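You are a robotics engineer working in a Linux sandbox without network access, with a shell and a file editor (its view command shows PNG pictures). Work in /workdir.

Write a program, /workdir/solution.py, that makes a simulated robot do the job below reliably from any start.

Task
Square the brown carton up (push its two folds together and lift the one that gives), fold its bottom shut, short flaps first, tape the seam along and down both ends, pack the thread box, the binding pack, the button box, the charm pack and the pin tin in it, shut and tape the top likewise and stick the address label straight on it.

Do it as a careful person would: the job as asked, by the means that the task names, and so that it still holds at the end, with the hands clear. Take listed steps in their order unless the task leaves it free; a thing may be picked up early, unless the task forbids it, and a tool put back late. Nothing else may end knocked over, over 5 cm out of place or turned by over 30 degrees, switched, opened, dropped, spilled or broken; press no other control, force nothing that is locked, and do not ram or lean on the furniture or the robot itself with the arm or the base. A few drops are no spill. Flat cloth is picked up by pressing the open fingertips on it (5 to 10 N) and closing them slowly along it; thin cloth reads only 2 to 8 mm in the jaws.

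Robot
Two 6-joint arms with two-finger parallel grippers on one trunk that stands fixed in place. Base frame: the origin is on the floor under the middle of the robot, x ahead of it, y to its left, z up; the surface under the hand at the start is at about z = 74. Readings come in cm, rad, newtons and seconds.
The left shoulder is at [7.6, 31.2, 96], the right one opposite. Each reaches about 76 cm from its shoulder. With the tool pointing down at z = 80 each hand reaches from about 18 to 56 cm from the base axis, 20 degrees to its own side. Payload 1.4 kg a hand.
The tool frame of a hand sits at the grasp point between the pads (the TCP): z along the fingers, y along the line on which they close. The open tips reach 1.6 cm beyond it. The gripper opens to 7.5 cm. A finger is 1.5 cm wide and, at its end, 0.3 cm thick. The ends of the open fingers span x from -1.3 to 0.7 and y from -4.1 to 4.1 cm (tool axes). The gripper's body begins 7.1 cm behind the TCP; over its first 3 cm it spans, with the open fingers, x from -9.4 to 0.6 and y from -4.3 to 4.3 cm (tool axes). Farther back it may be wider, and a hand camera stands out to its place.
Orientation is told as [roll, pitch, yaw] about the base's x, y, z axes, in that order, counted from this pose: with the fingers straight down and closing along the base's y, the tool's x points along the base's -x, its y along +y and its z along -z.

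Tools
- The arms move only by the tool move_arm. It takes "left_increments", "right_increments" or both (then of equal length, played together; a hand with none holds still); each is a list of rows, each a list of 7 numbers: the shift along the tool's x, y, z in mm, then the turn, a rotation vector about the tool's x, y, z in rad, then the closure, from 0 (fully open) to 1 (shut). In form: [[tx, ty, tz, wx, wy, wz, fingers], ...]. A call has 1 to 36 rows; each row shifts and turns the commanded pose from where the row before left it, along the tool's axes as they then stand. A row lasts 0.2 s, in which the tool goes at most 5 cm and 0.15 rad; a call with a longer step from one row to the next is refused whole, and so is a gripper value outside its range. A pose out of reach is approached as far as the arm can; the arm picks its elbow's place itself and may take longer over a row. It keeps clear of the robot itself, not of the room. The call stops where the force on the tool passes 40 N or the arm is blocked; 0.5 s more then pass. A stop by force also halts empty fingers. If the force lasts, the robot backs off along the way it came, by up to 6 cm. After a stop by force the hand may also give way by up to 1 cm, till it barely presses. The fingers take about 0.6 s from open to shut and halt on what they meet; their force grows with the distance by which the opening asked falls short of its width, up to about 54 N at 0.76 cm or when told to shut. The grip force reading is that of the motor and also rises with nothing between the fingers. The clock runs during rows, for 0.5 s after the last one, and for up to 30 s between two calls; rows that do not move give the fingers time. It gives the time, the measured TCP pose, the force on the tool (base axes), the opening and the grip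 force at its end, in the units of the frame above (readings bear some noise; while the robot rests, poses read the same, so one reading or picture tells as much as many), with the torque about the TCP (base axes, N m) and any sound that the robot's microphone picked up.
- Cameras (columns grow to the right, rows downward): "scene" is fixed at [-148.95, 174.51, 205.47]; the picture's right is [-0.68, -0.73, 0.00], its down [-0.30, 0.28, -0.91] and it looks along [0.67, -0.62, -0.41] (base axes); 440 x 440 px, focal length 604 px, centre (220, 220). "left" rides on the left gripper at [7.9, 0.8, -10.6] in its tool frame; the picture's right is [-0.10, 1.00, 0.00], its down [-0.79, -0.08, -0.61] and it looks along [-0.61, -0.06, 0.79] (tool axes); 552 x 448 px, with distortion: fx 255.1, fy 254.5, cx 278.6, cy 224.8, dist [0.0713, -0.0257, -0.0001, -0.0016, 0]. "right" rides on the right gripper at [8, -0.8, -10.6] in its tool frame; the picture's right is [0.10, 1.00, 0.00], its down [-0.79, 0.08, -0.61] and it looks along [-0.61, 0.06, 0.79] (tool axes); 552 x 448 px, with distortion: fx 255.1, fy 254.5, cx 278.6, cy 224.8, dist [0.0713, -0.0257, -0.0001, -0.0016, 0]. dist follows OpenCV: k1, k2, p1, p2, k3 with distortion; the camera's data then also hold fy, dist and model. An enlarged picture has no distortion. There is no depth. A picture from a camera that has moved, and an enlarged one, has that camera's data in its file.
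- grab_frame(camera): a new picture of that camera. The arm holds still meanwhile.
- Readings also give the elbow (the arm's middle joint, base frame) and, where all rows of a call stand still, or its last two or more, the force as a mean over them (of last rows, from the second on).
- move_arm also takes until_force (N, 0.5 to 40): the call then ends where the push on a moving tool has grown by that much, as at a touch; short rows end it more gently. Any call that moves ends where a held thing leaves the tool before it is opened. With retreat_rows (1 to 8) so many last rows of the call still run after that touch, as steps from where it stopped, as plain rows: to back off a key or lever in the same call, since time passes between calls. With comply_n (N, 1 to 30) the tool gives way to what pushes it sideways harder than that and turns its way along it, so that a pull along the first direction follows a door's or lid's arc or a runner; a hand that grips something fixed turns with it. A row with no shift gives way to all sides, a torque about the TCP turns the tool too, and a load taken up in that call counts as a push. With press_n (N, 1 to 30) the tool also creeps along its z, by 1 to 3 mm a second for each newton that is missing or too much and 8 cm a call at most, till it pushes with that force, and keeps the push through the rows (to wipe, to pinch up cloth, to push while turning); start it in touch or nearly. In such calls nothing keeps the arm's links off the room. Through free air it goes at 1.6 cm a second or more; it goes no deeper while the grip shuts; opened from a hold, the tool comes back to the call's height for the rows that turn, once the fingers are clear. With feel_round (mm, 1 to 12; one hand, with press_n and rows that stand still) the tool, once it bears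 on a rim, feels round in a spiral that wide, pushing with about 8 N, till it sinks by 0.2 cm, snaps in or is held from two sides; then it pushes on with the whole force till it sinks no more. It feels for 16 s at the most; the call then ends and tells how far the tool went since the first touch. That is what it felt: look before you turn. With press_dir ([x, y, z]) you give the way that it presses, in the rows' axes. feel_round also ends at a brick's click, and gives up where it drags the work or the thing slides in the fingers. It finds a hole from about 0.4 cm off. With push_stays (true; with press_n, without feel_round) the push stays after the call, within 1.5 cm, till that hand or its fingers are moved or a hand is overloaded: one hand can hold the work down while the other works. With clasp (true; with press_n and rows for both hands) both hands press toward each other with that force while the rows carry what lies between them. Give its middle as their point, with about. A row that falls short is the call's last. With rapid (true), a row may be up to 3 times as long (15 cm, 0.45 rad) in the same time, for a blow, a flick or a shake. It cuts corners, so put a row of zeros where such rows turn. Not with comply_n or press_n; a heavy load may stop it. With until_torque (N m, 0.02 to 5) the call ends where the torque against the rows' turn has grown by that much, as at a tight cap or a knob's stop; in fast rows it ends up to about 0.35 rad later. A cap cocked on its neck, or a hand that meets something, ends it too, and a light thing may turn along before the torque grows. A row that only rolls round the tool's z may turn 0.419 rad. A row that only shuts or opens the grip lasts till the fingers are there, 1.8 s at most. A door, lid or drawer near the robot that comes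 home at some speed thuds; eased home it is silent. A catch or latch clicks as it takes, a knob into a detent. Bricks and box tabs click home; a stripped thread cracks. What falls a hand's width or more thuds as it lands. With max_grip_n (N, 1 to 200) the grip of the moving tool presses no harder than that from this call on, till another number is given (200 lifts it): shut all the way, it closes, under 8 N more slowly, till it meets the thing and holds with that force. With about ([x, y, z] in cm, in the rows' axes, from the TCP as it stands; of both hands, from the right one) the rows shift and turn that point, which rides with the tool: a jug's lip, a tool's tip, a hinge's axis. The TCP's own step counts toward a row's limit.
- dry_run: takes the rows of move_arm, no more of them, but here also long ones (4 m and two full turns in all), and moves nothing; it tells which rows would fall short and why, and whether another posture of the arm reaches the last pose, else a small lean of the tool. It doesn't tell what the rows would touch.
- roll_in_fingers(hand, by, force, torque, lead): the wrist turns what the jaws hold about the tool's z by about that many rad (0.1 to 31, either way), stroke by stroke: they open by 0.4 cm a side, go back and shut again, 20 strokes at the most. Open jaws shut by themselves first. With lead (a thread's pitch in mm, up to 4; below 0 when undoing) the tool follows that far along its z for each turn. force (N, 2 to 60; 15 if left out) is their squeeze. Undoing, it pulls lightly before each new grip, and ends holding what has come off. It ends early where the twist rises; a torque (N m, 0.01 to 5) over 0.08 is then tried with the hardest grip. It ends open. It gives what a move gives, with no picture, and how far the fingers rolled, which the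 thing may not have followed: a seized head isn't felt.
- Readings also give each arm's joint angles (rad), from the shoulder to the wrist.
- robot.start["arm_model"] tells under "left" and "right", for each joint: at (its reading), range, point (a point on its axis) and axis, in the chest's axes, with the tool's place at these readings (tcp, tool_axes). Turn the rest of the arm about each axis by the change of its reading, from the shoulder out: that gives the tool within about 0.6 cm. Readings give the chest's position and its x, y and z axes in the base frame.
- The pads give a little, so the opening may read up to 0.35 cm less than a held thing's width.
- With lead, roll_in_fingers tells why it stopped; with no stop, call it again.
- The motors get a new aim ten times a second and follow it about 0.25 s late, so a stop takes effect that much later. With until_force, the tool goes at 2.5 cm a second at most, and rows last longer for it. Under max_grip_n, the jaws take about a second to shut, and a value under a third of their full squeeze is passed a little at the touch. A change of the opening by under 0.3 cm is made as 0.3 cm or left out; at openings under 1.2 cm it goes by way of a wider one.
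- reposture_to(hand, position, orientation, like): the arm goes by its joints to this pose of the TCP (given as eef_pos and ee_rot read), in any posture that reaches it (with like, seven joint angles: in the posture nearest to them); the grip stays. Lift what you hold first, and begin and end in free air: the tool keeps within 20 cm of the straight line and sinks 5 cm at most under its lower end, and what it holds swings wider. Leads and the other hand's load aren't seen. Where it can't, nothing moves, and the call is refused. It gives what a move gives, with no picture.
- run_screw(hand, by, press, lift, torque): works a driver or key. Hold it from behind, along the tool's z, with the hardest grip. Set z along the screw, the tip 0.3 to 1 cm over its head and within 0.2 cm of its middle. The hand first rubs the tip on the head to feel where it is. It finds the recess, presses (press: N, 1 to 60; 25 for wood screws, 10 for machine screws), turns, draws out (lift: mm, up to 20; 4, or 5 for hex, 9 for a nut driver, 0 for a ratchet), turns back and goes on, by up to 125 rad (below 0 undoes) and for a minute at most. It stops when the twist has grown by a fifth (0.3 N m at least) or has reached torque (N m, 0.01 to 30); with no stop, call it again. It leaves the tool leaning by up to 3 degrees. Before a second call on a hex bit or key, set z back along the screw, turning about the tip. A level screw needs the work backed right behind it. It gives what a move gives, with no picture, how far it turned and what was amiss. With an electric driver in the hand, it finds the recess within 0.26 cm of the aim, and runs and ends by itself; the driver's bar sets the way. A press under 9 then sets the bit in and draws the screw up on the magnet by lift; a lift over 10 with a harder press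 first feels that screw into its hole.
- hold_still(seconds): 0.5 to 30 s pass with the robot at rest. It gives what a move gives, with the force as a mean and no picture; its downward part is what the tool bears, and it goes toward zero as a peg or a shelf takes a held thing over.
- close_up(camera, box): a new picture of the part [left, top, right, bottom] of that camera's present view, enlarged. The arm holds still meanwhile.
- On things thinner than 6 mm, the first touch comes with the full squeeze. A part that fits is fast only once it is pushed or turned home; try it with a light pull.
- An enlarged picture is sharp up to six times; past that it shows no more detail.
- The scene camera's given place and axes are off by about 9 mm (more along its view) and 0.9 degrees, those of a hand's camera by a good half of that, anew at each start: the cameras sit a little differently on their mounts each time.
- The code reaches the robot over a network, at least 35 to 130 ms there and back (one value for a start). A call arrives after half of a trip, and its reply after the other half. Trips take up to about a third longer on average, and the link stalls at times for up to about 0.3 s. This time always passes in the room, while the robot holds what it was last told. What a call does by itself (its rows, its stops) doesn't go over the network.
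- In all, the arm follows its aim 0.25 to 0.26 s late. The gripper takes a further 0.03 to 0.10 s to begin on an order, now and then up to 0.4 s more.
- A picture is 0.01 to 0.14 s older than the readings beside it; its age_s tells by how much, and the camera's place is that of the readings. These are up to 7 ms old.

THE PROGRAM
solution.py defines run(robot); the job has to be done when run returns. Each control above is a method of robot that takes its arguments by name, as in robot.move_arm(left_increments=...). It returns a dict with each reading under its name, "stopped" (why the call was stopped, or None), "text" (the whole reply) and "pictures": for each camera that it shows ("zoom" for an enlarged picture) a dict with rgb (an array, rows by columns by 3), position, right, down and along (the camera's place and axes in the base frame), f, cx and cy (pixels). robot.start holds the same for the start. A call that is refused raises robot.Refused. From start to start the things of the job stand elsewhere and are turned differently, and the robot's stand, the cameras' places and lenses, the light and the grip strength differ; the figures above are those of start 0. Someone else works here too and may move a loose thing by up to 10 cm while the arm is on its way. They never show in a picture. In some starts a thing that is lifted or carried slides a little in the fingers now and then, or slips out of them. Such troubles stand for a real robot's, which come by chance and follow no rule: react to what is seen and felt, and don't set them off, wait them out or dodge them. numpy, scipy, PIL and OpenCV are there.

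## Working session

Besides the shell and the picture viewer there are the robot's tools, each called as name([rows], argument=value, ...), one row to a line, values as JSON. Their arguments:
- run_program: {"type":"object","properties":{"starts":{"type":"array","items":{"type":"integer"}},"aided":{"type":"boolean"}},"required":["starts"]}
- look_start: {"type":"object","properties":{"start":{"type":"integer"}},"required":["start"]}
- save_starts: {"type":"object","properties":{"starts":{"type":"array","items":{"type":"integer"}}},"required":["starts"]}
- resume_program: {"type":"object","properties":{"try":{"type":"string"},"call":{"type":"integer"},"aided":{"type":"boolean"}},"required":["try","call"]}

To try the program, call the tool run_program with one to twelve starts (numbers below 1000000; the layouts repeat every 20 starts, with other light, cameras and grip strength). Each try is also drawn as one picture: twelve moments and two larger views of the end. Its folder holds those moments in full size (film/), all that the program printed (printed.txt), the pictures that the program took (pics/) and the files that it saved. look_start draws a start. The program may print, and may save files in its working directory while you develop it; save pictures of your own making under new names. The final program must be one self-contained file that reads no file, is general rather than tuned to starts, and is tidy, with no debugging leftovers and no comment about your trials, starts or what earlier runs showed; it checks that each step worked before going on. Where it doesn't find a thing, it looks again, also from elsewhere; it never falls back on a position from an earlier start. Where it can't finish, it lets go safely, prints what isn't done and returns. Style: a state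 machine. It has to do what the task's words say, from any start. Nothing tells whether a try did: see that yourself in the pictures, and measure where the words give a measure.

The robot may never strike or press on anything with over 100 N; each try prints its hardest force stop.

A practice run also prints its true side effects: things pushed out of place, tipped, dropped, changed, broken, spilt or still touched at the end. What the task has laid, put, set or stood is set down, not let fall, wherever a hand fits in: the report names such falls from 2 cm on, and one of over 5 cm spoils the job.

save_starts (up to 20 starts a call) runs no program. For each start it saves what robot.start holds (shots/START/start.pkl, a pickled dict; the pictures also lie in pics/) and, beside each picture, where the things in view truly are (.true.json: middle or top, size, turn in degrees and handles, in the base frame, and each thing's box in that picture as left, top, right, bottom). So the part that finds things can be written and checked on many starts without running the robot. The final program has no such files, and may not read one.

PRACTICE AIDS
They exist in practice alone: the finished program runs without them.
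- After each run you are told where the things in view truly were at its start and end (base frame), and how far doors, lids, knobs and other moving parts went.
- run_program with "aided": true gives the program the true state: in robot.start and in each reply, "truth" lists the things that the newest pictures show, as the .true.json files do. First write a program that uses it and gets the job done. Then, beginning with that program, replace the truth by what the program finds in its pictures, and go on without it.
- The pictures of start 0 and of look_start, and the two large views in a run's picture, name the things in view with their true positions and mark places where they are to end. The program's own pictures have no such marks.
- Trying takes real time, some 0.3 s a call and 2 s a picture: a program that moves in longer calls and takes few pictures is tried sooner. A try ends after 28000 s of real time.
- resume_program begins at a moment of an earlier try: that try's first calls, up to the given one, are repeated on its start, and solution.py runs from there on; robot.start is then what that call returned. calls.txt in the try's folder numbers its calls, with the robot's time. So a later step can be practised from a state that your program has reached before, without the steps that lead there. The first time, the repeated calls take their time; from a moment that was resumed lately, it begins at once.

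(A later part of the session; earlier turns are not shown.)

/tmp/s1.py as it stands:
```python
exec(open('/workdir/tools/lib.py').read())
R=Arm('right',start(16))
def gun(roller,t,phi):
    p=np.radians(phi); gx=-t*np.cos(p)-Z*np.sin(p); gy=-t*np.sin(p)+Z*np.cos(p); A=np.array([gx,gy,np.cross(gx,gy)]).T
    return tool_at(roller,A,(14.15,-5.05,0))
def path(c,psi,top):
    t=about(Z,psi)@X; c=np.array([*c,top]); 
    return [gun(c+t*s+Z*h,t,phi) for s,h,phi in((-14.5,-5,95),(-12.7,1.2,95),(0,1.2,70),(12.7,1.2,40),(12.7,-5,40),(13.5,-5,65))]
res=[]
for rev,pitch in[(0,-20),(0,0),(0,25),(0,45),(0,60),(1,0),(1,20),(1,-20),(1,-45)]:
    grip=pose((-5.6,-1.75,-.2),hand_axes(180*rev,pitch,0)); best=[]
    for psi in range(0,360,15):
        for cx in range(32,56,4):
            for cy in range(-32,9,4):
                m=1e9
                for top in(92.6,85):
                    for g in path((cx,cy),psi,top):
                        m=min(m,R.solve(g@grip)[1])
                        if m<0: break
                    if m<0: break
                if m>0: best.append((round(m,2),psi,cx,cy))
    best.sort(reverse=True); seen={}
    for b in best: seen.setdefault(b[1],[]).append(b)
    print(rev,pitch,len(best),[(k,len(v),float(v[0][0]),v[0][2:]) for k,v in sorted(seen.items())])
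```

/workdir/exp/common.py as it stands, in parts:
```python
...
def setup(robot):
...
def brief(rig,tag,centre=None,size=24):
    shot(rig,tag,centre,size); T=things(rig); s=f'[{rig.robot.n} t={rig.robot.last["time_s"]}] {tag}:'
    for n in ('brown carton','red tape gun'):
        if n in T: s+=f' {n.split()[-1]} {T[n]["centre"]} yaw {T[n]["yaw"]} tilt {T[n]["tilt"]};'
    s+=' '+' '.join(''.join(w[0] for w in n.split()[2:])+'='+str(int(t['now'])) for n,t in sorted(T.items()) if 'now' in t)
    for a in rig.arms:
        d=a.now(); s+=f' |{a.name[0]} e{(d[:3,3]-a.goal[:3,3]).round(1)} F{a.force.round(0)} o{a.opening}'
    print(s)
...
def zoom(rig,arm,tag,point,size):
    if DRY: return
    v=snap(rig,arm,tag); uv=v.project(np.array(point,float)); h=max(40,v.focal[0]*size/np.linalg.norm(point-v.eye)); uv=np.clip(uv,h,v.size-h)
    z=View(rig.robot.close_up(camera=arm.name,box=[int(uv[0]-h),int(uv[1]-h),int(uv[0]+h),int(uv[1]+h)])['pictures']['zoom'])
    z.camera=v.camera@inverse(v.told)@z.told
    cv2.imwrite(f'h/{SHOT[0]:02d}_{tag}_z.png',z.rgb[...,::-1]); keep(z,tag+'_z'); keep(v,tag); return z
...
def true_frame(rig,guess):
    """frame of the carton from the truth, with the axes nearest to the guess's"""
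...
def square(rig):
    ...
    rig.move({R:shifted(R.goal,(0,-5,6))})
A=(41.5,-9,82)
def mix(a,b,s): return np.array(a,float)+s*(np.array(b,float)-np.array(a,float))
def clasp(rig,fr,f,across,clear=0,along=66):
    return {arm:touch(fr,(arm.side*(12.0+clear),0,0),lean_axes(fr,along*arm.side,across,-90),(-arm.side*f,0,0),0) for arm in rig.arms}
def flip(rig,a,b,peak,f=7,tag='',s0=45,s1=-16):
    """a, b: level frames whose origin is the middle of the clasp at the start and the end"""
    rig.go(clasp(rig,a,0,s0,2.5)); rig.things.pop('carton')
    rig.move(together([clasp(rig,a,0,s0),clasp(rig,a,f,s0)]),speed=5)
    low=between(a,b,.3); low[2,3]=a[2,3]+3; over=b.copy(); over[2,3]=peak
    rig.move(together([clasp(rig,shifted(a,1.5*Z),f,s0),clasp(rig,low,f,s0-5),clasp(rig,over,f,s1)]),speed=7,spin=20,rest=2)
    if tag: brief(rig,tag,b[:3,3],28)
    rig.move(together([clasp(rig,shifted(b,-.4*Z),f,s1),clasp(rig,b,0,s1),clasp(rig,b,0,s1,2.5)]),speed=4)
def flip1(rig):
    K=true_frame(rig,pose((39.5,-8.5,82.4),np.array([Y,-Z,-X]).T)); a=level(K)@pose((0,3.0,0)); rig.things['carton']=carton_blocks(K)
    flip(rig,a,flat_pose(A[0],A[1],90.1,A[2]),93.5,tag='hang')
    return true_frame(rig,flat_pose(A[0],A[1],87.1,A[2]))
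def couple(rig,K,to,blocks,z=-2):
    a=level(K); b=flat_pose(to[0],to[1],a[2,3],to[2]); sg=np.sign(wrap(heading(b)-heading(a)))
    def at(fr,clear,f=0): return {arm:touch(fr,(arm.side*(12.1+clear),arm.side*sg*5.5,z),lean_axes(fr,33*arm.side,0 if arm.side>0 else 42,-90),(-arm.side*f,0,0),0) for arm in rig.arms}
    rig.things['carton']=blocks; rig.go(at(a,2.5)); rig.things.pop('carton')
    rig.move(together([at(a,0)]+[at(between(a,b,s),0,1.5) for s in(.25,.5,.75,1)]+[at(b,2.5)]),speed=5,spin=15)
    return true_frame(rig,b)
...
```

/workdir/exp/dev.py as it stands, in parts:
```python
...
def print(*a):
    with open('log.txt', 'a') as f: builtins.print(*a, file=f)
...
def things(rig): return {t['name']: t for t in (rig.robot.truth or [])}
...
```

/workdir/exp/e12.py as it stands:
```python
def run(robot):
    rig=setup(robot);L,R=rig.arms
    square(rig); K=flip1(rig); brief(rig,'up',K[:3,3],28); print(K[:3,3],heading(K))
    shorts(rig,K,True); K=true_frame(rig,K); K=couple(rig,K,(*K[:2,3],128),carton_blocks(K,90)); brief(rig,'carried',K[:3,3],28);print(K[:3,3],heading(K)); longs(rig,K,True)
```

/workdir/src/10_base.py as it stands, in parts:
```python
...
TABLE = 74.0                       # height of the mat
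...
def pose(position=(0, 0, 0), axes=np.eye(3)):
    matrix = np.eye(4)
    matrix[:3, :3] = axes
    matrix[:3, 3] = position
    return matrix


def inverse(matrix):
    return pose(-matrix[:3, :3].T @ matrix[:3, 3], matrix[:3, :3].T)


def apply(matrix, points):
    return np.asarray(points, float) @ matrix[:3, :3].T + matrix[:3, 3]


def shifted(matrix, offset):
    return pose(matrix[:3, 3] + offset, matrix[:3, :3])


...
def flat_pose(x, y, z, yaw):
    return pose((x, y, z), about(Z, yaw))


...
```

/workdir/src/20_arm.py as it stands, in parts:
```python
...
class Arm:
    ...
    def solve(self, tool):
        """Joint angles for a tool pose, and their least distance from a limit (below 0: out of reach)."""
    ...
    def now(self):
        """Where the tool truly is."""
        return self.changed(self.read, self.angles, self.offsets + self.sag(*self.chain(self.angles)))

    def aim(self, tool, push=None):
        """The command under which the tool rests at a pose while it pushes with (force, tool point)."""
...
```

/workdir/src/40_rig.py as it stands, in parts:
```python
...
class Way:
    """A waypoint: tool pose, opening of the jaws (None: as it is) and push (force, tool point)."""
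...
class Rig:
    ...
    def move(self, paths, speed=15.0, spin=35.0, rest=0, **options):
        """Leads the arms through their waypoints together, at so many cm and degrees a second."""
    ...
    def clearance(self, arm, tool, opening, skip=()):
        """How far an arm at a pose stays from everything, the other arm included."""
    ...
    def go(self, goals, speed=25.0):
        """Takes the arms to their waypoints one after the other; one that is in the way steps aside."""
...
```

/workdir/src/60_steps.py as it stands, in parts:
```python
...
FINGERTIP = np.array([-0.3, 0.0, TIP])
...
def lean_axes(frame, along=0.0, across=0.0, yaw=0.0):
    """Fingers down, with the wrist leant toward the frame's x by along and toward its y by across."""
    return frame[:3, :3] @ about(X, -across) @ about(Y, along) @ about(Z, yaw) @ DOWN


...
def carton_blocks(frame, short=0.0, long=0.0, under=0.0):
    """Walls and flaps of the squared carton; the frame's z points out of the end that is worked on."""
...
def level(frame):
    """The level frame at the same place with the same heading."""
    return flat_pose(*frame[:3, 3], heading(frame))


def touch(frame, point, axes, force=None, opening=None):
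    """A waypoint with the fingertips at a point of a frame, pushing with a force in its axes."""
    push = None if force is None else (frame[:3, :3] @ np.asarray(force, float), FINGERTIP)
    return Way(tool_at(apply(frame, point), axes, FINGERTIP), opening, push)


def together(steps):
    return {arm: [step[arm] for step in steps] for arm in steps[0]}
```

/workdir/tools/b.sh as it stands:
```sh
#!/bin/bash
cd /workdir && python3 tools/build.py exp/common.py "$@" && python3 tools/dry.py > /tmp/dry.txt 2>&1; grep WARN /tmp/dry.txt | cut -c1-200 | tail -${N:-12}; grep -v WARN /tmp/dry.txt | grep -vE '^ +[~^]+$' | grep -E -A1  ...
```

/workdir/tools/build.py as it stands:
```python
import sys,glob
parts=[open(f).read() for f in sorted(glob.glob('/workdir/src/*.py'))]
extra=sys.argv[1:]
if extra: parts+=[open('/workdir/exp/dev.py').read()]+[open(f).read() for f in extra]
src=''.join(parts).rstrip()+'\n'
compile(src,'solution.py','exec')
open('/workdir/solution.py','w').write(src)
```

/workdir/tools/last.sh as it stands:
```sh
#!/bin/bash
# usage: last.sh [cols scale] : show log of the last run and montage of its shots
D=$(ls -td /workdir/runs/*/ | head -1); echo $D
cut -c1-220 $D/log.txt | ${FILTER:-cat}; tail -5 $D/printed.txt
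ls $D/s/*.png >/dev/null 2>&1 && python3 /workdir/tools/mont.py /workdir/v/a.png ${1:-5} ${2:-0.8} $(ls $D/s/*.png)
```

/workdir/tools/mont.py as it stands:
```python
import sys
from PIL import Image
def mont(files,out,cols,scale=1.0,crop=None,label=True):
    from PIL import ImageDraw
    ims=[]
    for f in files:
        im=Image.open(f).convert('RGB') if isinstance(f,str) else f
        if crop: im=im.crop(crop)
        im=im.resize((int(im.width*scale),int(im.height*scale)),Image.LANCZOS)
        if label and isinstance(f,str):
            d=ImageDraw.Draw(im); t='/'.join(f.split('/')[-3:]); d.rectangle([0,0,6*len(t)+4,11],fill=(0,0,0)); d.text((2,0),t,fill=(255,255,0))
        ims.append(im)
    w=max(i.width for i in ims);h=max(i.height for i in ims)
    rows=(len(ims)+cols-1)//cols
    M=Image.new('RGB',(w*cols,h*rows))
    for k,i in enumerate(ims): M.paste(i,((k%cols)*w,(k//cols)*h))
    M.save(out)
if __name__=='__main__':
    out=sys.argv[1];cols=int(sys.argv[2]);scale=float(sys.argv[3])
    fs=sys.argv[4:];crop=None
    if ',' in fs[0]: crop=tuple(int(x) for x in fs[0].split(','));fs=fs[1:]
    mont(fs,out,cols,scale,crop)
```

View /workdir/v/a.png

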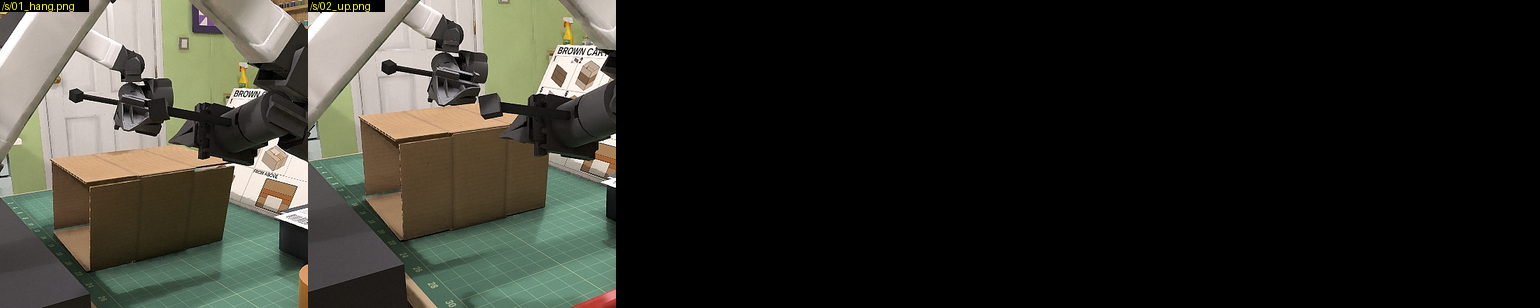

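```bash
cd /workdir; cat > exp/e14.py <<'EOF'
def run(robot):
    rig=setup(robot);L,R=rig.arms
    square(rig); K=pose((39.5,-8.5,82.4),np.array([Y,-Z,-X]).T)
    for along,ac,yaw in((40,45,-90),(40,10,-90),(53,30,-90),(66,30,-90),(66,0,-90),(78,20,-90),(30,30,-90)):
        K=true_frame(rig,K); a=level(K); a[2,3]=84; rig.things['carton']=carton_blocks(K)
        def at(f,clear=0,z=0): return {arm:touch(a,(arm.side*(12.0+clear),0,z),lean_axes(a,along*arm.side,ac,yaw),(-arm.side*f,0,0),0) for arm in rig.arms}
        def rep(tag):
            p=[apply(inverse(a)@x.now(),FINGERTIP) for x in rig.arms]; print(f'   {tag}: L{p[0]} R{p[1]} gap {p[0][0]-p[1][0]:.2f} F{L.force.round(0)} {R.force.round(0)} o {L.opening} {R.opening}')
        rig.go(at(0,2)); del rig.things['carton']; print(along,ac,yaw)
        for f in(0,5,12): rig.move(at(f),speed=4,rest=2); rep(f)
        if along in(40,66) and ac>20: zoom(rig,R,f'a{along}',apply(R.now(),FINGERTIP),2.5)
        for z in(-1.5,-3): rig.move(at(12,0,z),speed=3,rest=2); rep(z)
        p={x:x.now() for x in rig.arms}
        rig.move({x:[Way(p[x],0,((0,0,0),FINGERTIP)),shifted(p[x],2*x.side*a[:3,0])] for x in rig.arms},speed=4); brief(rig,'x',a[:3,3],24)
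EOF
tools/b.sh exp/e14.py; grep 'no way' /tmp/dry/log.txt
```

```text
WARN [('run', 874), ('square', 808)] {'left items': -0.0}
WARN [('run', 874), ('square', 813)] {'left items': -0.0}
WARN [('run', 874), ('square', 814)] {'left items': -0.0}
WARN [('run', 883)] {'right gun': -0.7}
WARN [('run', 885)] {'right gun': -1.5}
WARN [('travel_dev', 751), ('travel', 636)] {'right gun': -0.6}
dry ok, t=152
```

```bash
cd /workdir; sed -i 's/(78,20,-90),//' exp/e14.py; tools/b.sh exp/e14.py
```

```text
WARN [('run', 874), ('square', 808)] {'left items': -0.0}
WARN [('run', 874), ('square', 813)] {'left items': -0.0}
WARN [('run', 874), ('square', 814)] {'left items': -0.0}
dry ok, t=138
```

run_program(starts=[16], aided=true)

```text
start 16: the program ran to its end; ended at 153 s after 88 calls; force stops 0; side effects: none; picture: runs/023_start16/film.png
truly, at the start (base frame, cm): brown carton middle [39.5, -8.5, 74.2], turned -90.0 degrees; thread box middle [56.0, 25.0, 76.1], turned -90.0 degrees; brown carton inside top [35.0, -8.5, 82.3], turned -90.0 degrees; binding pack middle [47.0, 25.0, 75.6], turned -90.0 degrees; button box middle [38.0, 26.0, 75.9], turned -90.0 degrees; charm pack middle [53.0, 14.3, 75.8], turned -90.0 degrees; pin tin middle [41.0, 14.5, 75.7], turned -90.0 degrees; address label middle [59.9, -31.0, 81.5], turned -90.0 degrees; brown carton front bottom flap middle [30.4, -8.5, 74.2], turned to 0.0 degrees (shut 90.0, open 0.0); brown carton left bottom flap middle [30.8, -5.0, 74.8], turned to 0.0 degrees (shut 90.0, open 0.0); brown carton left wall middle [39.5, -5.0, 74.8], turned to 2.0 degrees (shut 90.0, open 0.0); brown carton back bottom flap middle [30.4, -24.5, 75.1], turned to 0.0 degrees (shut 90.0,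 open 0.0); order board middle [47.0, 20.5, 74.3], turned -90.0 degrees; brown carton back wall middle [39.5, -24.5, 75.1], turned to 178.0 degrees (shut 90.0, open 0.0); brown carton right bottom flap middle [30.8, -28.0, 74.5], turned to -0.0 degrees (shut 90.0, open 0.0); brown carton right wall middle [39.5, -28.0, 74.5], turned to 2.0 degrees (shut 90.0, open 0.0)
truly, at the end (base frame, cm): brown carton middle [41.3, -1.5, 74.2], turned -88.0 degrees; thread box middle [56.0, 25.0, 76.1], turned -90.0 degrees; brown carton inside top [36.9, -1.6, 82.3], turned -88.0 degrees; binding pack middle [47.0, 25.0, 75.6], turned -90.0 degrees; button box middle [38.0, 26.1, 75.9], turned -90.0 degrees; charm pack middle [53.0, 14.3, 75.8], turned -90.0 degrees; pin tin middle [41.0, 14.5, 75.7], turned -90.0 degrees; address label middle [59.9, -31.0, 81.5], turned -90.0 degrees; brown carton right wall middle [41.7, -13.5, 82.4], turned to 87.2 degrees (shut 90.0, open 0.0); brown carton left wall middle [41.0, 9.8, 82.4], turned to 87.2 degrees (shut 90.0, open 0.0); brown carton left bottom flap middle [32.2, 9.6, 82.4], turned to -0.0 degrees (shut 90.0, open 0.0); brown carton right bottom flap middle [33.0, -13.8, 82.3], turned to -0.0 degrees (shut 90.0, open 0.0); brown carton right top flap middle [50.5, -13.2, 82.3], turned to -0.0 degrees (shut 90.0, open 0.0); brown carton left top flap middle [49.7, 10.1, 82.4], turned to -0.0 degrees (shut 90.0, open 0.0); order board middle [47.0, 20.5, 74.3], turned -90.0 degrees; brown carton back wall middle [41.4, -2.2, 90.5], turned to 92.8 degrees (shut 90.0, open 0.0)
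truly, parts that move: brown carton front bottom flap turns from 90 (shut) to 0 (open) degrees: 0 at the start, 0 to 0.5 on the way, 0.5 at the end; brown carton left bottom flap turns from 90 (shut) to 0 (open) degrees: 0 at the start, 0 to 0 on the way, -0 at the end; brown carton left wall turns from 90 (shut) to 0 (open) degrees: 2 at the start, 2 to 92.7 on the way, 87.2 at the end; brown carton back bottom flap turns from 90 (shut) to 0 (open) degrees: 0 at the start, 0 to 0 on the way, 0 at the end; brown carton back wall turns from 90 (shut) to 0 (open) degrees: 178 at the start, 45 to 178 on the way, 92.8 at the end; brown carton right bottom flap turns from 90 (shut) to 0 (open) degrees: -0 at the start, -0 to -0 on the way, -0 at the end; brown carton right wall turns from 90 (shut) to 0 (open) degrees: 2 at the start, 2 to 135 on the way, 87.2 at the end; brown carton right top flap turns from 90 (shut) to 0 (open) degrees: -0 at the start, -0 to -0 on the way, -0 at the end
```

```bash
cd /workdir; tools/last.sh 5 0.7; D=$(ls -td runs/*/ | head -1); python3 tools/mont.py v/a.png 2 0.9 $D/h/*_z.png
```

```text
/workdir/runs/023_start16/
cal [np.int64(7), np.int64(6)] [-0.    0.91  0.44] [array([-0.15, -0.96, -0.18, -1.75, -0.55, -4.68]), array([-0.76, -0.47, -0.56, -1.21, -3.  ,  0.13])]
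40 45 -90
   0: L[12.17  0.23 -0.1 ] R[-11.97  -0.02   0.  ] gap 24.15 F[-1.  1.  1.] [ 1. -1.  1.] o 0.0 0.0
   5: L[11.75  0.18  0.29] R[-11.6    0.2    0.13] gap 23.35 F[-2.  6.  0.] [-1. -5.  0.] o 0.0 0.0
   12: L[11.55  0.35  0.41] R[-11.41   0.17   0.18] gap 22.97 F[-1. 11.  0.] [  0. -11.  -1.] o 0.0 0.0
   -1.5: L[11.21 -0.32  0.36] R[-11.74  -1.     0.  ] gap 22.95 F[-2. 12.  4.] [ -0. -11.   5.] o 0.0 0.0
   -3: L[10.65 -0.78  0.04] R[-12.21  -1.84  -1.05] gap 22.87 F[-3. 13.  7.] [ -0. -13.   4.] o 0.0 0.0
[40 t=67.1] x: carton [41.1, -7.8, 74.2] yaw -88.0 tilt 0; bbf=0 bw=96 lbf=0 ltf=0 lw=83 rbf=0 rtf=0 rw=83 |l e[-0.   0.  -0.1] F[-1.  0.  0.] o0.0 |r e[-0.   0.1 -0.1] F[-1.  1.  1.] o0.0
40 10 -90
   0: L[12.06  0.18  0.14] R[-12.05  -0.05  -0.22] gap 24.12 F[-2.  1.  1.] [ 2. -1. -1.] o 0.0 0.0
   5: L[11.67  0.17  0.24] R[-11.69   0.06  -0.11] gap 23.36 F[-0.  5. -1.] [ 1. -4. -1.] o 0.0 0.0
   12: L[11.52  0.22  0.35] R[-11.46   0.15   0.07] gap 22.98 F[-2. 12.  0.] [  2. -12.  -1.] o 0.0 0.0
   -1.5: L[11.3   0.16  0.26] R[-11.64  -0.08  -0.32] gap 22.94 F[-2. 12.  4.] [ -1. -12.   4.] o 0.0 0.0
   -3: L[10.95 -0.17 -0.87] R[-11.92  -0.39  -1.84] gap 22.87 F[-2. 12.  4.] [ -0. -14.   4.] o 0.0 0.0
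[49 t=84.3] x: carton [41.1, -7.3, 74.2] yaw -88.0 tilt 0; bbf=0 bw=98 lbf=0 ltf=0 lw=81 rbf=0 rtf=0 rw=81 |l e[-0.  -0.  -0.2] F[ 1. -0. -0.] o0.0 |r e[ 0.  -0.1 -0. ] F[-2.  1. -1.] o0.0
53 30 -90
   0: L[12.2   0.35  0.21] R[-12.14  -0.06  -0.25] gap 24.34 F[-1.  1.  0.] [ 1. -1. -1.] o 0.0 0.0
   5: L[11.7   0.22  0.43] R[-11.67   0.07  -0.03] gap 23.37 F[-2.  5.  1.] [ 1. -5. -1.] o 0.0 0.0
   12: L[11.53  0.34  0.58] R[-11.51   0.08   0.09] gap 23.04 F[-0. 11.  1.] [  2. -12.   0.] o 0.0 0.0
   -1.5: L[11.47  0.1  -0.46] R[-11.6   -0.26  -0.68] gap 23.06 F[-2. 11.  3.] [  0. -10.   2.] o 0.0 0.0
   -3: L[11.4   0.12 -1.66] R[-11.61  -0.34  -2.27] gap 23.01 F[-1. 11.  2.] [  1. -10.   2.] o 0.0 0.0
[58 t=98.9] x: carton [41.4, -6.8, 74.2] yaw -86.0 tilt 0; bbf=0 bw=95 lbf=0 ltf=0 lw=84 rbf=0 rtf=0 rw=84 |l e[-0.  -0.1 -0.1] F[ 2. -1.  0.] o0.0 |r e[ 0.2  0.2 -0.1] F[-1.  1.  1.] o0.0
66 30 -90
   0: L[12.33  0.23  0.21] R[-12.19  -0.15  -0.35] gap 24.52 F[-1.  1.  1.] [ 2. -2. -1.] o 0.0 0.0
   5: L[11.81  0.44  0.51] R[-11.59   0.04   0.12] gap 23.40 F[-1.  3.  1.] [ 2. -4. -1.] o 0.0 0.0
   12: L[10.29  1.35  1.39] R[-9.45  1.17  1.12] gap 19.74 F[-1.  2.  0.] [ 1. -2. -1.] o 0.0 0.0
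   -1.5: L[9.92 1.01 0.83] R[-9.41  1.2  -0.28] gap 19.33 F[-1.  1.  2.] [-0. -1.  0.] o 0.0 0.0
   -3: L[ 9.86  1.   -0.51] R[-9.32  1.38 -1.73] gap 19.18 F[-1.  1.  2.] [-1. -0. -0.] o 0.0 0.0
[69 t=112.6] x: carton [41.5, -3.5, 74.7] yaw -85.0 tilt 3; bbf=0 bw=113 lbf=0 ltf=0 lw=66 rbf=0 rtf=0 rw=66 |l e[-0.2  0.2 -0.1] F[ 1.  0. -1.] o0.0 |r e[-0.1  0.1 -0.1] F[-1.  0.  1.] o0.0
66 0 -90
   0: L[11.88  0.1   0.18] R[-12.14  -0.07  -0.25] gap 24.02 F[ 1.  0. -0.] [ 2. -1. -1.] o 0.0 0.0
   5: L[11.62  0.35  0.26] R[-11.72   0.02  -0.11] gap 23.34 F[ 1.  4. -0.] [ 1. -4. -1.] o 0.0 0.0
   12: L[10.18  1.01  1.29] R[-9.34  0.64  1.23] gap 19.52 F[ 1.  1. -0.] [-1. -1.  0.] o 0.0 0.0
   -1.5: L[10.16  0.96  0.22] R[-9.33  0.63 -0.  ] gap 19.49 F[-2.  1.  2.] [-1. -1.  0.] o 0.0 0.0
   -3: L[10.13  0.95 -0.98] R[-9.4   0.63 -1.52] gap 19.54 F[-0.  1.  2.] [-1. -2.  0.] o 0.0 0.0
[78 t=127.7] x: carton [40.4, -1.3, 74.2] yaw -89.0 tilt 0; btf=0 bw=104 lbf=0 ltf=0 lw=75 rbf=0 rtf=0 rw=75 |l e[-0.2  0.2 -0.3] F[ 0.  0. -0.] o0.0 |r e[ 0.1 -0.2 -0. ] F[0. 1. 0.] o0.0
30 30 -90
   0: L[12.25  0.23  0.02] R[-12.14  -0.     0.01] gap 24.39 F[-1.  1. -0.] [-1. -1.  0.] o 0.0 0.0
   5: L[11.67  0.15  0.33] R[-11.58  -0.02   0.19] gap 23.26 F[-2.  5.  0.] [-1. -4. -0.] o 0.0 0.0
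   12: L[11.48  0.26  0.38] R[-11.34  -0.12   0.26] gap 22.82 F[-0. 12. -1.] [  3. -12.  -0.] o 0.0 0.0
   -1.5: L[11.3  -0.47  0.31] R[-11.51  -1.13   0.07] gap 22.81 F[-2. 14.  8.] [ -3. -14.   6.] o 0.0 0.0
   -3: L[11.17 -0.84 -0.89] R[-11.61  -1.48  -1.17] gap 22.79 F[-2. 13.  6.] [ -1. -13.   6.] o 0.0 0.0
[88 t=153.0] x: carton [41.3, -1.5, 74.2] yaw -88.0 tilt 0; bw=92 lbf=0 ltf=0 lw=87 rbf=0 rtf=0 rw=87 |l e[ 0.1 -0.1  0. ] F[-0.  0. -1.] o0.0 |r e[ 0.3  0.2 -0.1] F[-2.  1. -0.] o0.0
```

View /workdir/v/a.png

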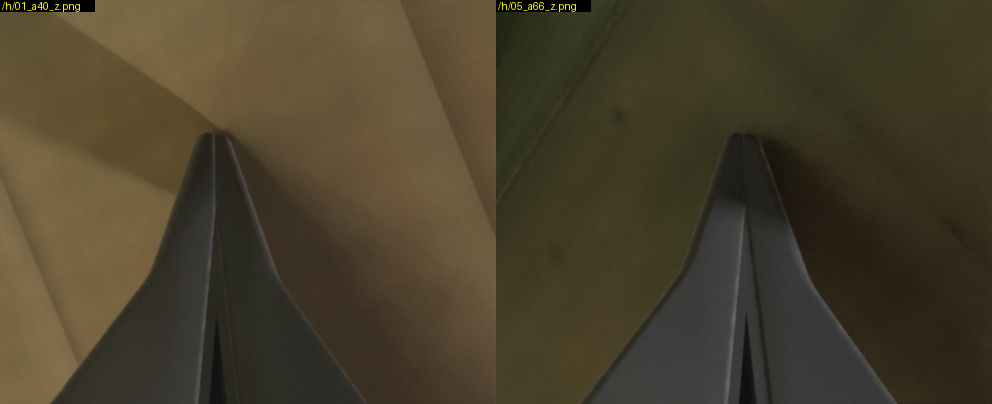

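```bash
cd /workdir
python3 - <<'EOF'
s=open('exp/common.py').read()
s=s.replace("A=(41.5,-9,82)","A=(41,-9,88)").replace("clear=0,along=66","clear=0,along=34").replace("(arm.side*(12.0+clear),0,0)","(arm.side*(11.85+clear-.03*f),0,0)").replace("f=7,tag='',s0=45,s1=-16","f=8,tag='',s0=48,s1=10")
s=s.replace("clasp(rig,shifted(b,-.4*Z),f,s1),clasp(rig,b,0,s1)","clasp(rig,shifted(b,.6*Z),f,s1),clasp(rig,shifted(b,-.3*Z),f/2,s1),clasp(rig,b,0,s1)").replace("@pose((0,3.0,0))","@pose((0,3.4,0))").replace("A[1],90.1,A[2]),93.5","A[1],90.5,A[2]),94")
s=s.replace("def couple(",'''def carry(rig,K,to,blocks,f=12):
    rig.things['carton']=blocks; a=level(K)@pose((0,0,2)); b=flat_pose(to[0],to[1],a[2,3],to[2])
    rig.go(clasp(rig,a,0,42,2.5)); rig.things.pop('carton')
    rig.move(together([clasp(rig,*p) for p in((a,0,42,0),(a,f,42,0),(shifted(a,Z),f,42,0),(shifted(b,Z),f,42,0),(shifted(b,-.2*Z),f/2,42,0),(b,0,42,0),(b,0,42,2))]),speed=5,spin=15)
    return true_frame(rig,b@pose((0,0,-2)))
def couple(''')
open('exp/common.py','w').write(s)
EOF
sed -i 's/K=couple(rig,K,(\*K\[:2,3\],128),/K=carry(rig,K,STATION,/' exp/e12.py;  tools/b.sh exp/e12.py; grep 'no way' /tmp/dry/log.txt
```

```text
WARN [('run', 879), ('square', 808)] {'left items': -0.0}
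WARN [('run', 879), ('square', 813)] {'left items': -0.0}
WARN [('run', 879), ('square', 814)] {'left items': -0.0}
WARN [('run', 880), ('longs', 868)] {'arms': 0.1}
dry ok, t=156
```

run_program(starts=[16], aided=true)

```text
start 16: the program crashed; ended at 77 s after 39 calls; force stops 0; side effects: none; picture: runs/024_start16/film.png
truly, at the start (base frame, cm): brown carton middle [39.5, -8.5, 74.2], turned -90.0 degrees; thread box middle [56.0, 25.0, 76.1], turned -90.0 degrees; brown carton inside top [35.0, -8.5, 82.3], turned -90.0 degrees; binding pack middle [47.0, 25.0, 75.6], turned -90.0 degrees; button box middle [38.0, 26.0, 75.9], turned -90.0 degrees; charm pack middle [53.0, 14.3, 75.8], turned -90.0 degrees; pin tin middle [41.0, 14.5, 75.7], turned -90.0 degrees; address label middle [59.9, -31.0, 81.5], turned -90.0 degrees; brown carton front bottom flap middle [30.4, -8.5, 74.2], turned to 0.0 degrees (shut 90.0, open 0.0); brown carton left bottom flap middle [30.8, -5.0, 74.8], turned to 0.0 degrees (shut 90.0, open 0.0); brown carton left wall middle [39.5, -5.0, 74.8], turned to 2.0 degrees (shut 90.0, open 0.0); brown carton back bottom flap middle [30.4, -24.5, 75.1], turned to 0.0 degrees (shut 90.0, open 0.0); order board middle [47.0, 20.5, 74.3], turned -90.0 degrees; brown carton back wall middle [39.5, -24.5, 75.1], turned to 178.0 degrees (shut 90.0, open 0.0); brown carton right bottom flap middle [30.8, -28.0, 74.5], turned to -0.0 degrees (shut 90.0, open 0.0); brown carton right wall middle [39.5, -28.0, 74.5], turned to 2.0 degrees (shut 90.0, open 0.0)
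truly, at the end (base frame, cm): brown carton middle [39.2, -8.6, 74.2], turned -91.0 degrees; thread box middle [56.0, 25.0, 76.1], turned -90.0 degrees; brown carton inside top [34.7, -8.5, 82.3], turned -91.0 degrees; binding pack middle [47.0, 25.0, 75.6], turned -90.0 degrees; button box middle [38.0, 26.0, 75.9], turned -90.0 degrees; charm pack middle [53.0, 14.3, 75.8], turned -90.0 degrees; pin tin middle [41.0, 14.5, 75.7], turned -90.0 degrees; address label middle [59.9, -31.0, 81.5], turned -90.0 degrees; brown carton left wall middle [39.5, 2.7, 82.4], turned to 87.6 degrees (shut 90.0, open 0.0); brown carton left top flap middle [48.2, 2.5, 82.4], turned to -0.0 degrees (shut 90.0, open 0.0); brown carton left bottom flap middle [30.7, 2.9, 82.4], turned to -0.0 degrees (shut 90.0, open 0.0); brown carton back wall middle [39.2, -9.3, 90.5], turned to 92.4 degrees (shut 90.0, open 0.0); brown carton back top flap middle [48.3, -9.5, 90.5], turned to 0.1 degrees (shut 90.0, open 0.0); brown carton back bottom flap middle [30.1, -9.1, 90.5], turned to 0.2 degrees (shut 90.0, open 0.0); order board middle [47.0, 20.5, 74.3], turned -90.0 degrees; brown carton front top flap middle [48.3, -8.8, 74.2], turned to 1.0 degrees (shut 90.0, open 0.0)
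truly, parts that move: brown carton front bottom flap turns from 90 (shut) to 0 (open) degrees: 0 at the start, 0 to 0.1 on the way, 0.1 at the end; brown carton left bottom flap turns from 90 (shut) to 0 (open) degrees: 0 at the start, 0 to 0 on the way, -0 at the end; brown carton left wall turns from 90 (shut) to 0 (open) degrees: 2 at the start, 2 to 93.4 on the way, 87.6 at the end; brown carton back bottom flap turns from 90 (shut) to 0 (open) degrees: 0 at the start, 0 to 0.2 on the way, 0.2 at the end; brown carton back wall turns from 90 (shut) to 0 (open) degrees: 178 at the start, 45 to 178 on the way, 92.4 at the end; brown carton right bottom flap turns from 90 (shut) to 0 (open) degrees: -0 at the start, -0 to -0 on the way, -0 at the end; brown carton right wall turns from 90 (shut) to 0 (open) degrees: 2 at the start, 2 to 135 on the way, 87.6 at the end; brown carton right top flap turns from 90 (shut) to 0 (open) degrees: -0 at the start, -0 to -0 on the way, -0 at the end
Traceback (most recent call last):
  File "solution.py", line 880, in run
    shorts(rig,K,True); K=true_frame(rig,K); K=carry(rig,K,STATION,carton_blocks(K,90)); brief(rig,'carried',K[:3,3],28);print(K[:3,3],heading(K)); longs(rig,K,True)
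    ~~~~~~^^^^^^^^^^^^
  File "solution.py", line 854, in shorts
    rig.things['carton']=carton_blocks(K); rig.go(at(0,6.3,2.5,0)); rig.things.pop('carton')
                                           ~~~~~~^^^^^^^^^^^^^^^^^
  File "solution.py", line 648, in go
    raise Trouble("no free way for the %s hand" % next(iter(waiting)).name)
<run_path>.Trouble: no free way for the left hand
```

```bash
cd /workdir; tools/last.sh 5 0.7
```

```text
/workdir/runs/024_start16/
cal [np.int64(7), np.int64(6)] [-0.    0.9   8.08] [array([-0.15, -0.95, -0.17, -1.78, -0.56, -4.67]), array([-0.75, -0.41, -0.65, -1.17, -2.95,  0.14])]
[36 t=70.5] hang: carton [37.4, -9.1, 85.2] yaw -92.0 tilt 44; bbf=0 bw=90 lbf=0 ltf=0 lw=89 rbf=0 rtf=0 rw=89 |l e[-0.4  0.1 -0.2] F[-3.  9. -2.] o0.0 |r e[-0.   0.2  0.1] F[-2. -7. -1.] o0.0
[38 t=74.2] up: carton [39.2, -8.6, 74.2] yaw -91.0 tilt 0; btf=0 bw=92 lbf=0 ltf=0 lw=87 rbf=0 rtf=0 rw=87 |l e[ 0.   0.1 -0.2] F[ 3. -1. -0.] o0.0 |r e[ 0.   0.1 -0. ] F[ 2.  0. -0.] o0.0
[39.2  -8.6  82.37] 89.00000000000001
   no way left from ({'feeder': 34.4, 'items': 13.7, 'gun': 47.2, 'carton': 2.0, 'room': 12.0}, 28.4) to unreachable
   no way right from ({'feeder': 16.7, 'items': 36.5, 'gun': 18.3, 'carton': 2.7, 'room': 12.5}, 28.4) to unreachable
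   no way left from ({'feeder': 34.4, 'items': 13.7, 'gun': 47.2, 'carton': 2.0, 'room': 12.0}, 43.8) to unreachable
   no way right from ({'feeder': 29.9, 'items': 55.1, 'gun': 18.6, 'carton': 21.1, 'room': 13.2}, 43.8) to unreachable
    rig.things['carton']=carton_blocks(K); rig.go(at(0,6.3,2.5,0)); rig.things.pop('carton')
                                           ~~~~~~^^^^^^^^^^^^^^^^^
  File "solution.py", line 648, in go
    raise Trouble("no free way for the %s hand" % next(iter(waiting)).name)
<run_path>.Trouble: no free way for the left hand
```

View /workdir/v/a.png

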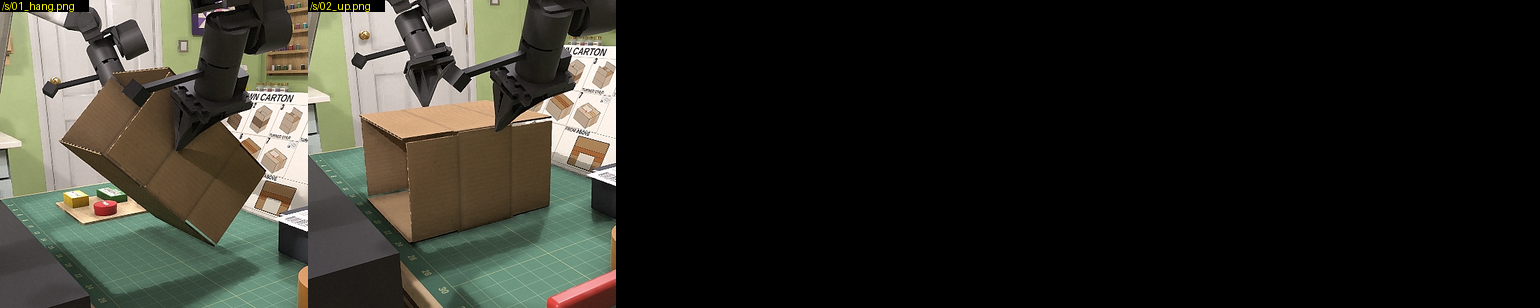

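```bash
cd /workdir; python3 - <<'EOF'
exec(open('/workdir/exp/s1.py').read())
AC=(-45,-30,-15,0,15,30,45,55,65); print(AC)
for x,y,h,zs in((36,-8,90,(82.4,)),(41,-9,88,(83,90,94)),(38,-9,88,(83,90,94)),(38,-9,82,(90,94))):
 for z in zs:
  fr=flat_pose(x,y,z,h)
  for arm in(R,L):
    print((x,y,z,h),arm.name[0],np.array([max(-1,min(arm.solve(arm.aim(w.tool,w.push))[1]*10,rig.clearance(arm,w.tool,0,['other arm']))) for ac in AC for w in[touch(fr,(arm.side*12.1,0,0),lean_axes(fr,34*arm.side,ac,-90),(-7*arm.side,0,0))]]),end='  ')
  print()
EOF
```

```text
(-45, -30, -15, 0, 15, 30, 45, 55, 65)
(36, -8, 82.4, 90) r [-1.   1.8  5.   8.2  8.1  5.5  3.   1.5  0.4]  (36, -8, 82.4, 90) l [-1.   4.5  7.3  8.   7.8  6.9  4.8  3.7  1.7]  
(41, -9, 83, 88) r [-1.  -1.   3.7  7.3  8.2  7.3  4.8  3.3  2.1]  (41, -9, 83, 88) l [-1.   0.7  4.2  7.4  8.9  8.6  7.1  5.8  3.5]  
(41, -9, 90, 88) r [-1.  -1.   1.5  4.8  8.2  8.2  6.1  4.4  2.8]  (41, -9, 90, 88) l [-1.  -1.   3.   6.1  9.1 10.6  8.1  6.6  5.3]  
(41, -9, 94, 88) r [-1.  -1.  -1.   3.4  6.7  8.2  7.2  5.4  3.8]  (41, -9, 94, 88) l [-1.  -1.   1.7  5.   8.  10.8  9.   7.4  6. ]  
(38, -9, 83, 88) r [-1.   1.3  4.5  7.8  8.2  6.1  3.6  2.1  0.9]  (38, -9, 83, 88) l [-1.   2.7  6.1  8.9  8.9  8.2  6.   4.8  2.8]  
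(38, -9, 90, 88) r [-1.  -1.   2.2  5.3  8.2  7.6  5.1  3.4  1.8]  (38, -9, 90, 88) l [-1.  -1.   4.5  7.7 10.1  9.4  7.1  5.7  4.4]  
(38, -9, 94, 88) r [-1.  -1.   0.8  3.8  6.8  8.2  6.2  4.5  2.9]  (38, -9, 94, 88) l [-1.  -1.   3.1  6.6  9.4 10.5  8.   6.5  5.1]  
(38, -9, 90, 82) r [-1.   0.6  3.5  6.4  8.6  6.6  4.2  2.6  1. ]  (38, -9, 90, 82) l [-1.  -1.   2.6  6.1  9.2 10.3  7.8  6.3  4.9]  
(38, -9, 94, 82) r [-1.  -1.   2.1  4.9  7.8  7.8  5.4  3.8  2.2]  (38, -9, 94, 82) l [-1.  -1.   1.   5.   8.1 10.3  8.7  7.1  5.6]  
```

```bash
cd /workdir; python3 - <<'EOF'
s=open('exp/common.py').read()
i=s.index('def flip(');j=s.index('def flip1')
s=s[:i]+'''def flip(rig,a,b,foot,peak,f=7,tag='',s0=54,s1=-15):
    """a, b: level frames whose origin is the middle of the clasp at the start and the end; foot: how far the landing edge lies before b"""
    rig.go(clasp(rig,a,0,s0,2.5)); rig.things.pop('carton')
    rig.move(together([clasp(rig,a,0,s0),clasp(rig,a,f,s0)]),speed=5)
    def arc(t):
        h=b[2,3]-TABLE; t=np.radians(t); return b@pose((0,h*np.sin(t)+foot*(1-np.cos(t)),h*(np.cos(t)-1)+foot*np.sin(t)+.2))
    over=arc(20); over[2,3]=peak
    rig.move(together([clasp(rig,shifted(a,2*Z),f,s0),clasp(rig,over,f,s1+25),clasp(rig,over,f,s1)]),speed=7,spin=20,rest=2)
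    if tag: brief(rig,tag,b[:3,3],28)
    rig.move(together([clasp(rig,arc(20),f,s1),clasp(rig,arc(10),f,s1+3),clasp(rig,arc(0),f*.8,s1+6),clasp(rig,b,0,s1+6),clasp(rig,b,0,s1+8,2)]),speed=4)
'''+s[j:]
s=s.replace("A[1],90.5,A[2]),94","A[1],90.5,A[2]),8.35,94")
open('exp/common.py','w').write(s)
EOF
tools/b.sh exp/e12.py; grep 'no way' /tmp/dry/log.txt
```

```text
WARN [('run', 881), ('square', 808)] {'left items': -0.0}
WARN [('run', 881), ('square', 813)] {'left items': -0.0}
WARN [('run', 881), ('square', 814)] {'left items': -0.0}
WARN [('travel_dev', 751), ('travel', 636)] {'left reach': 0.5}
WARN [('run', 882), ('longs', 870)] {'arms': 0.1}
dry ok, t=157
```

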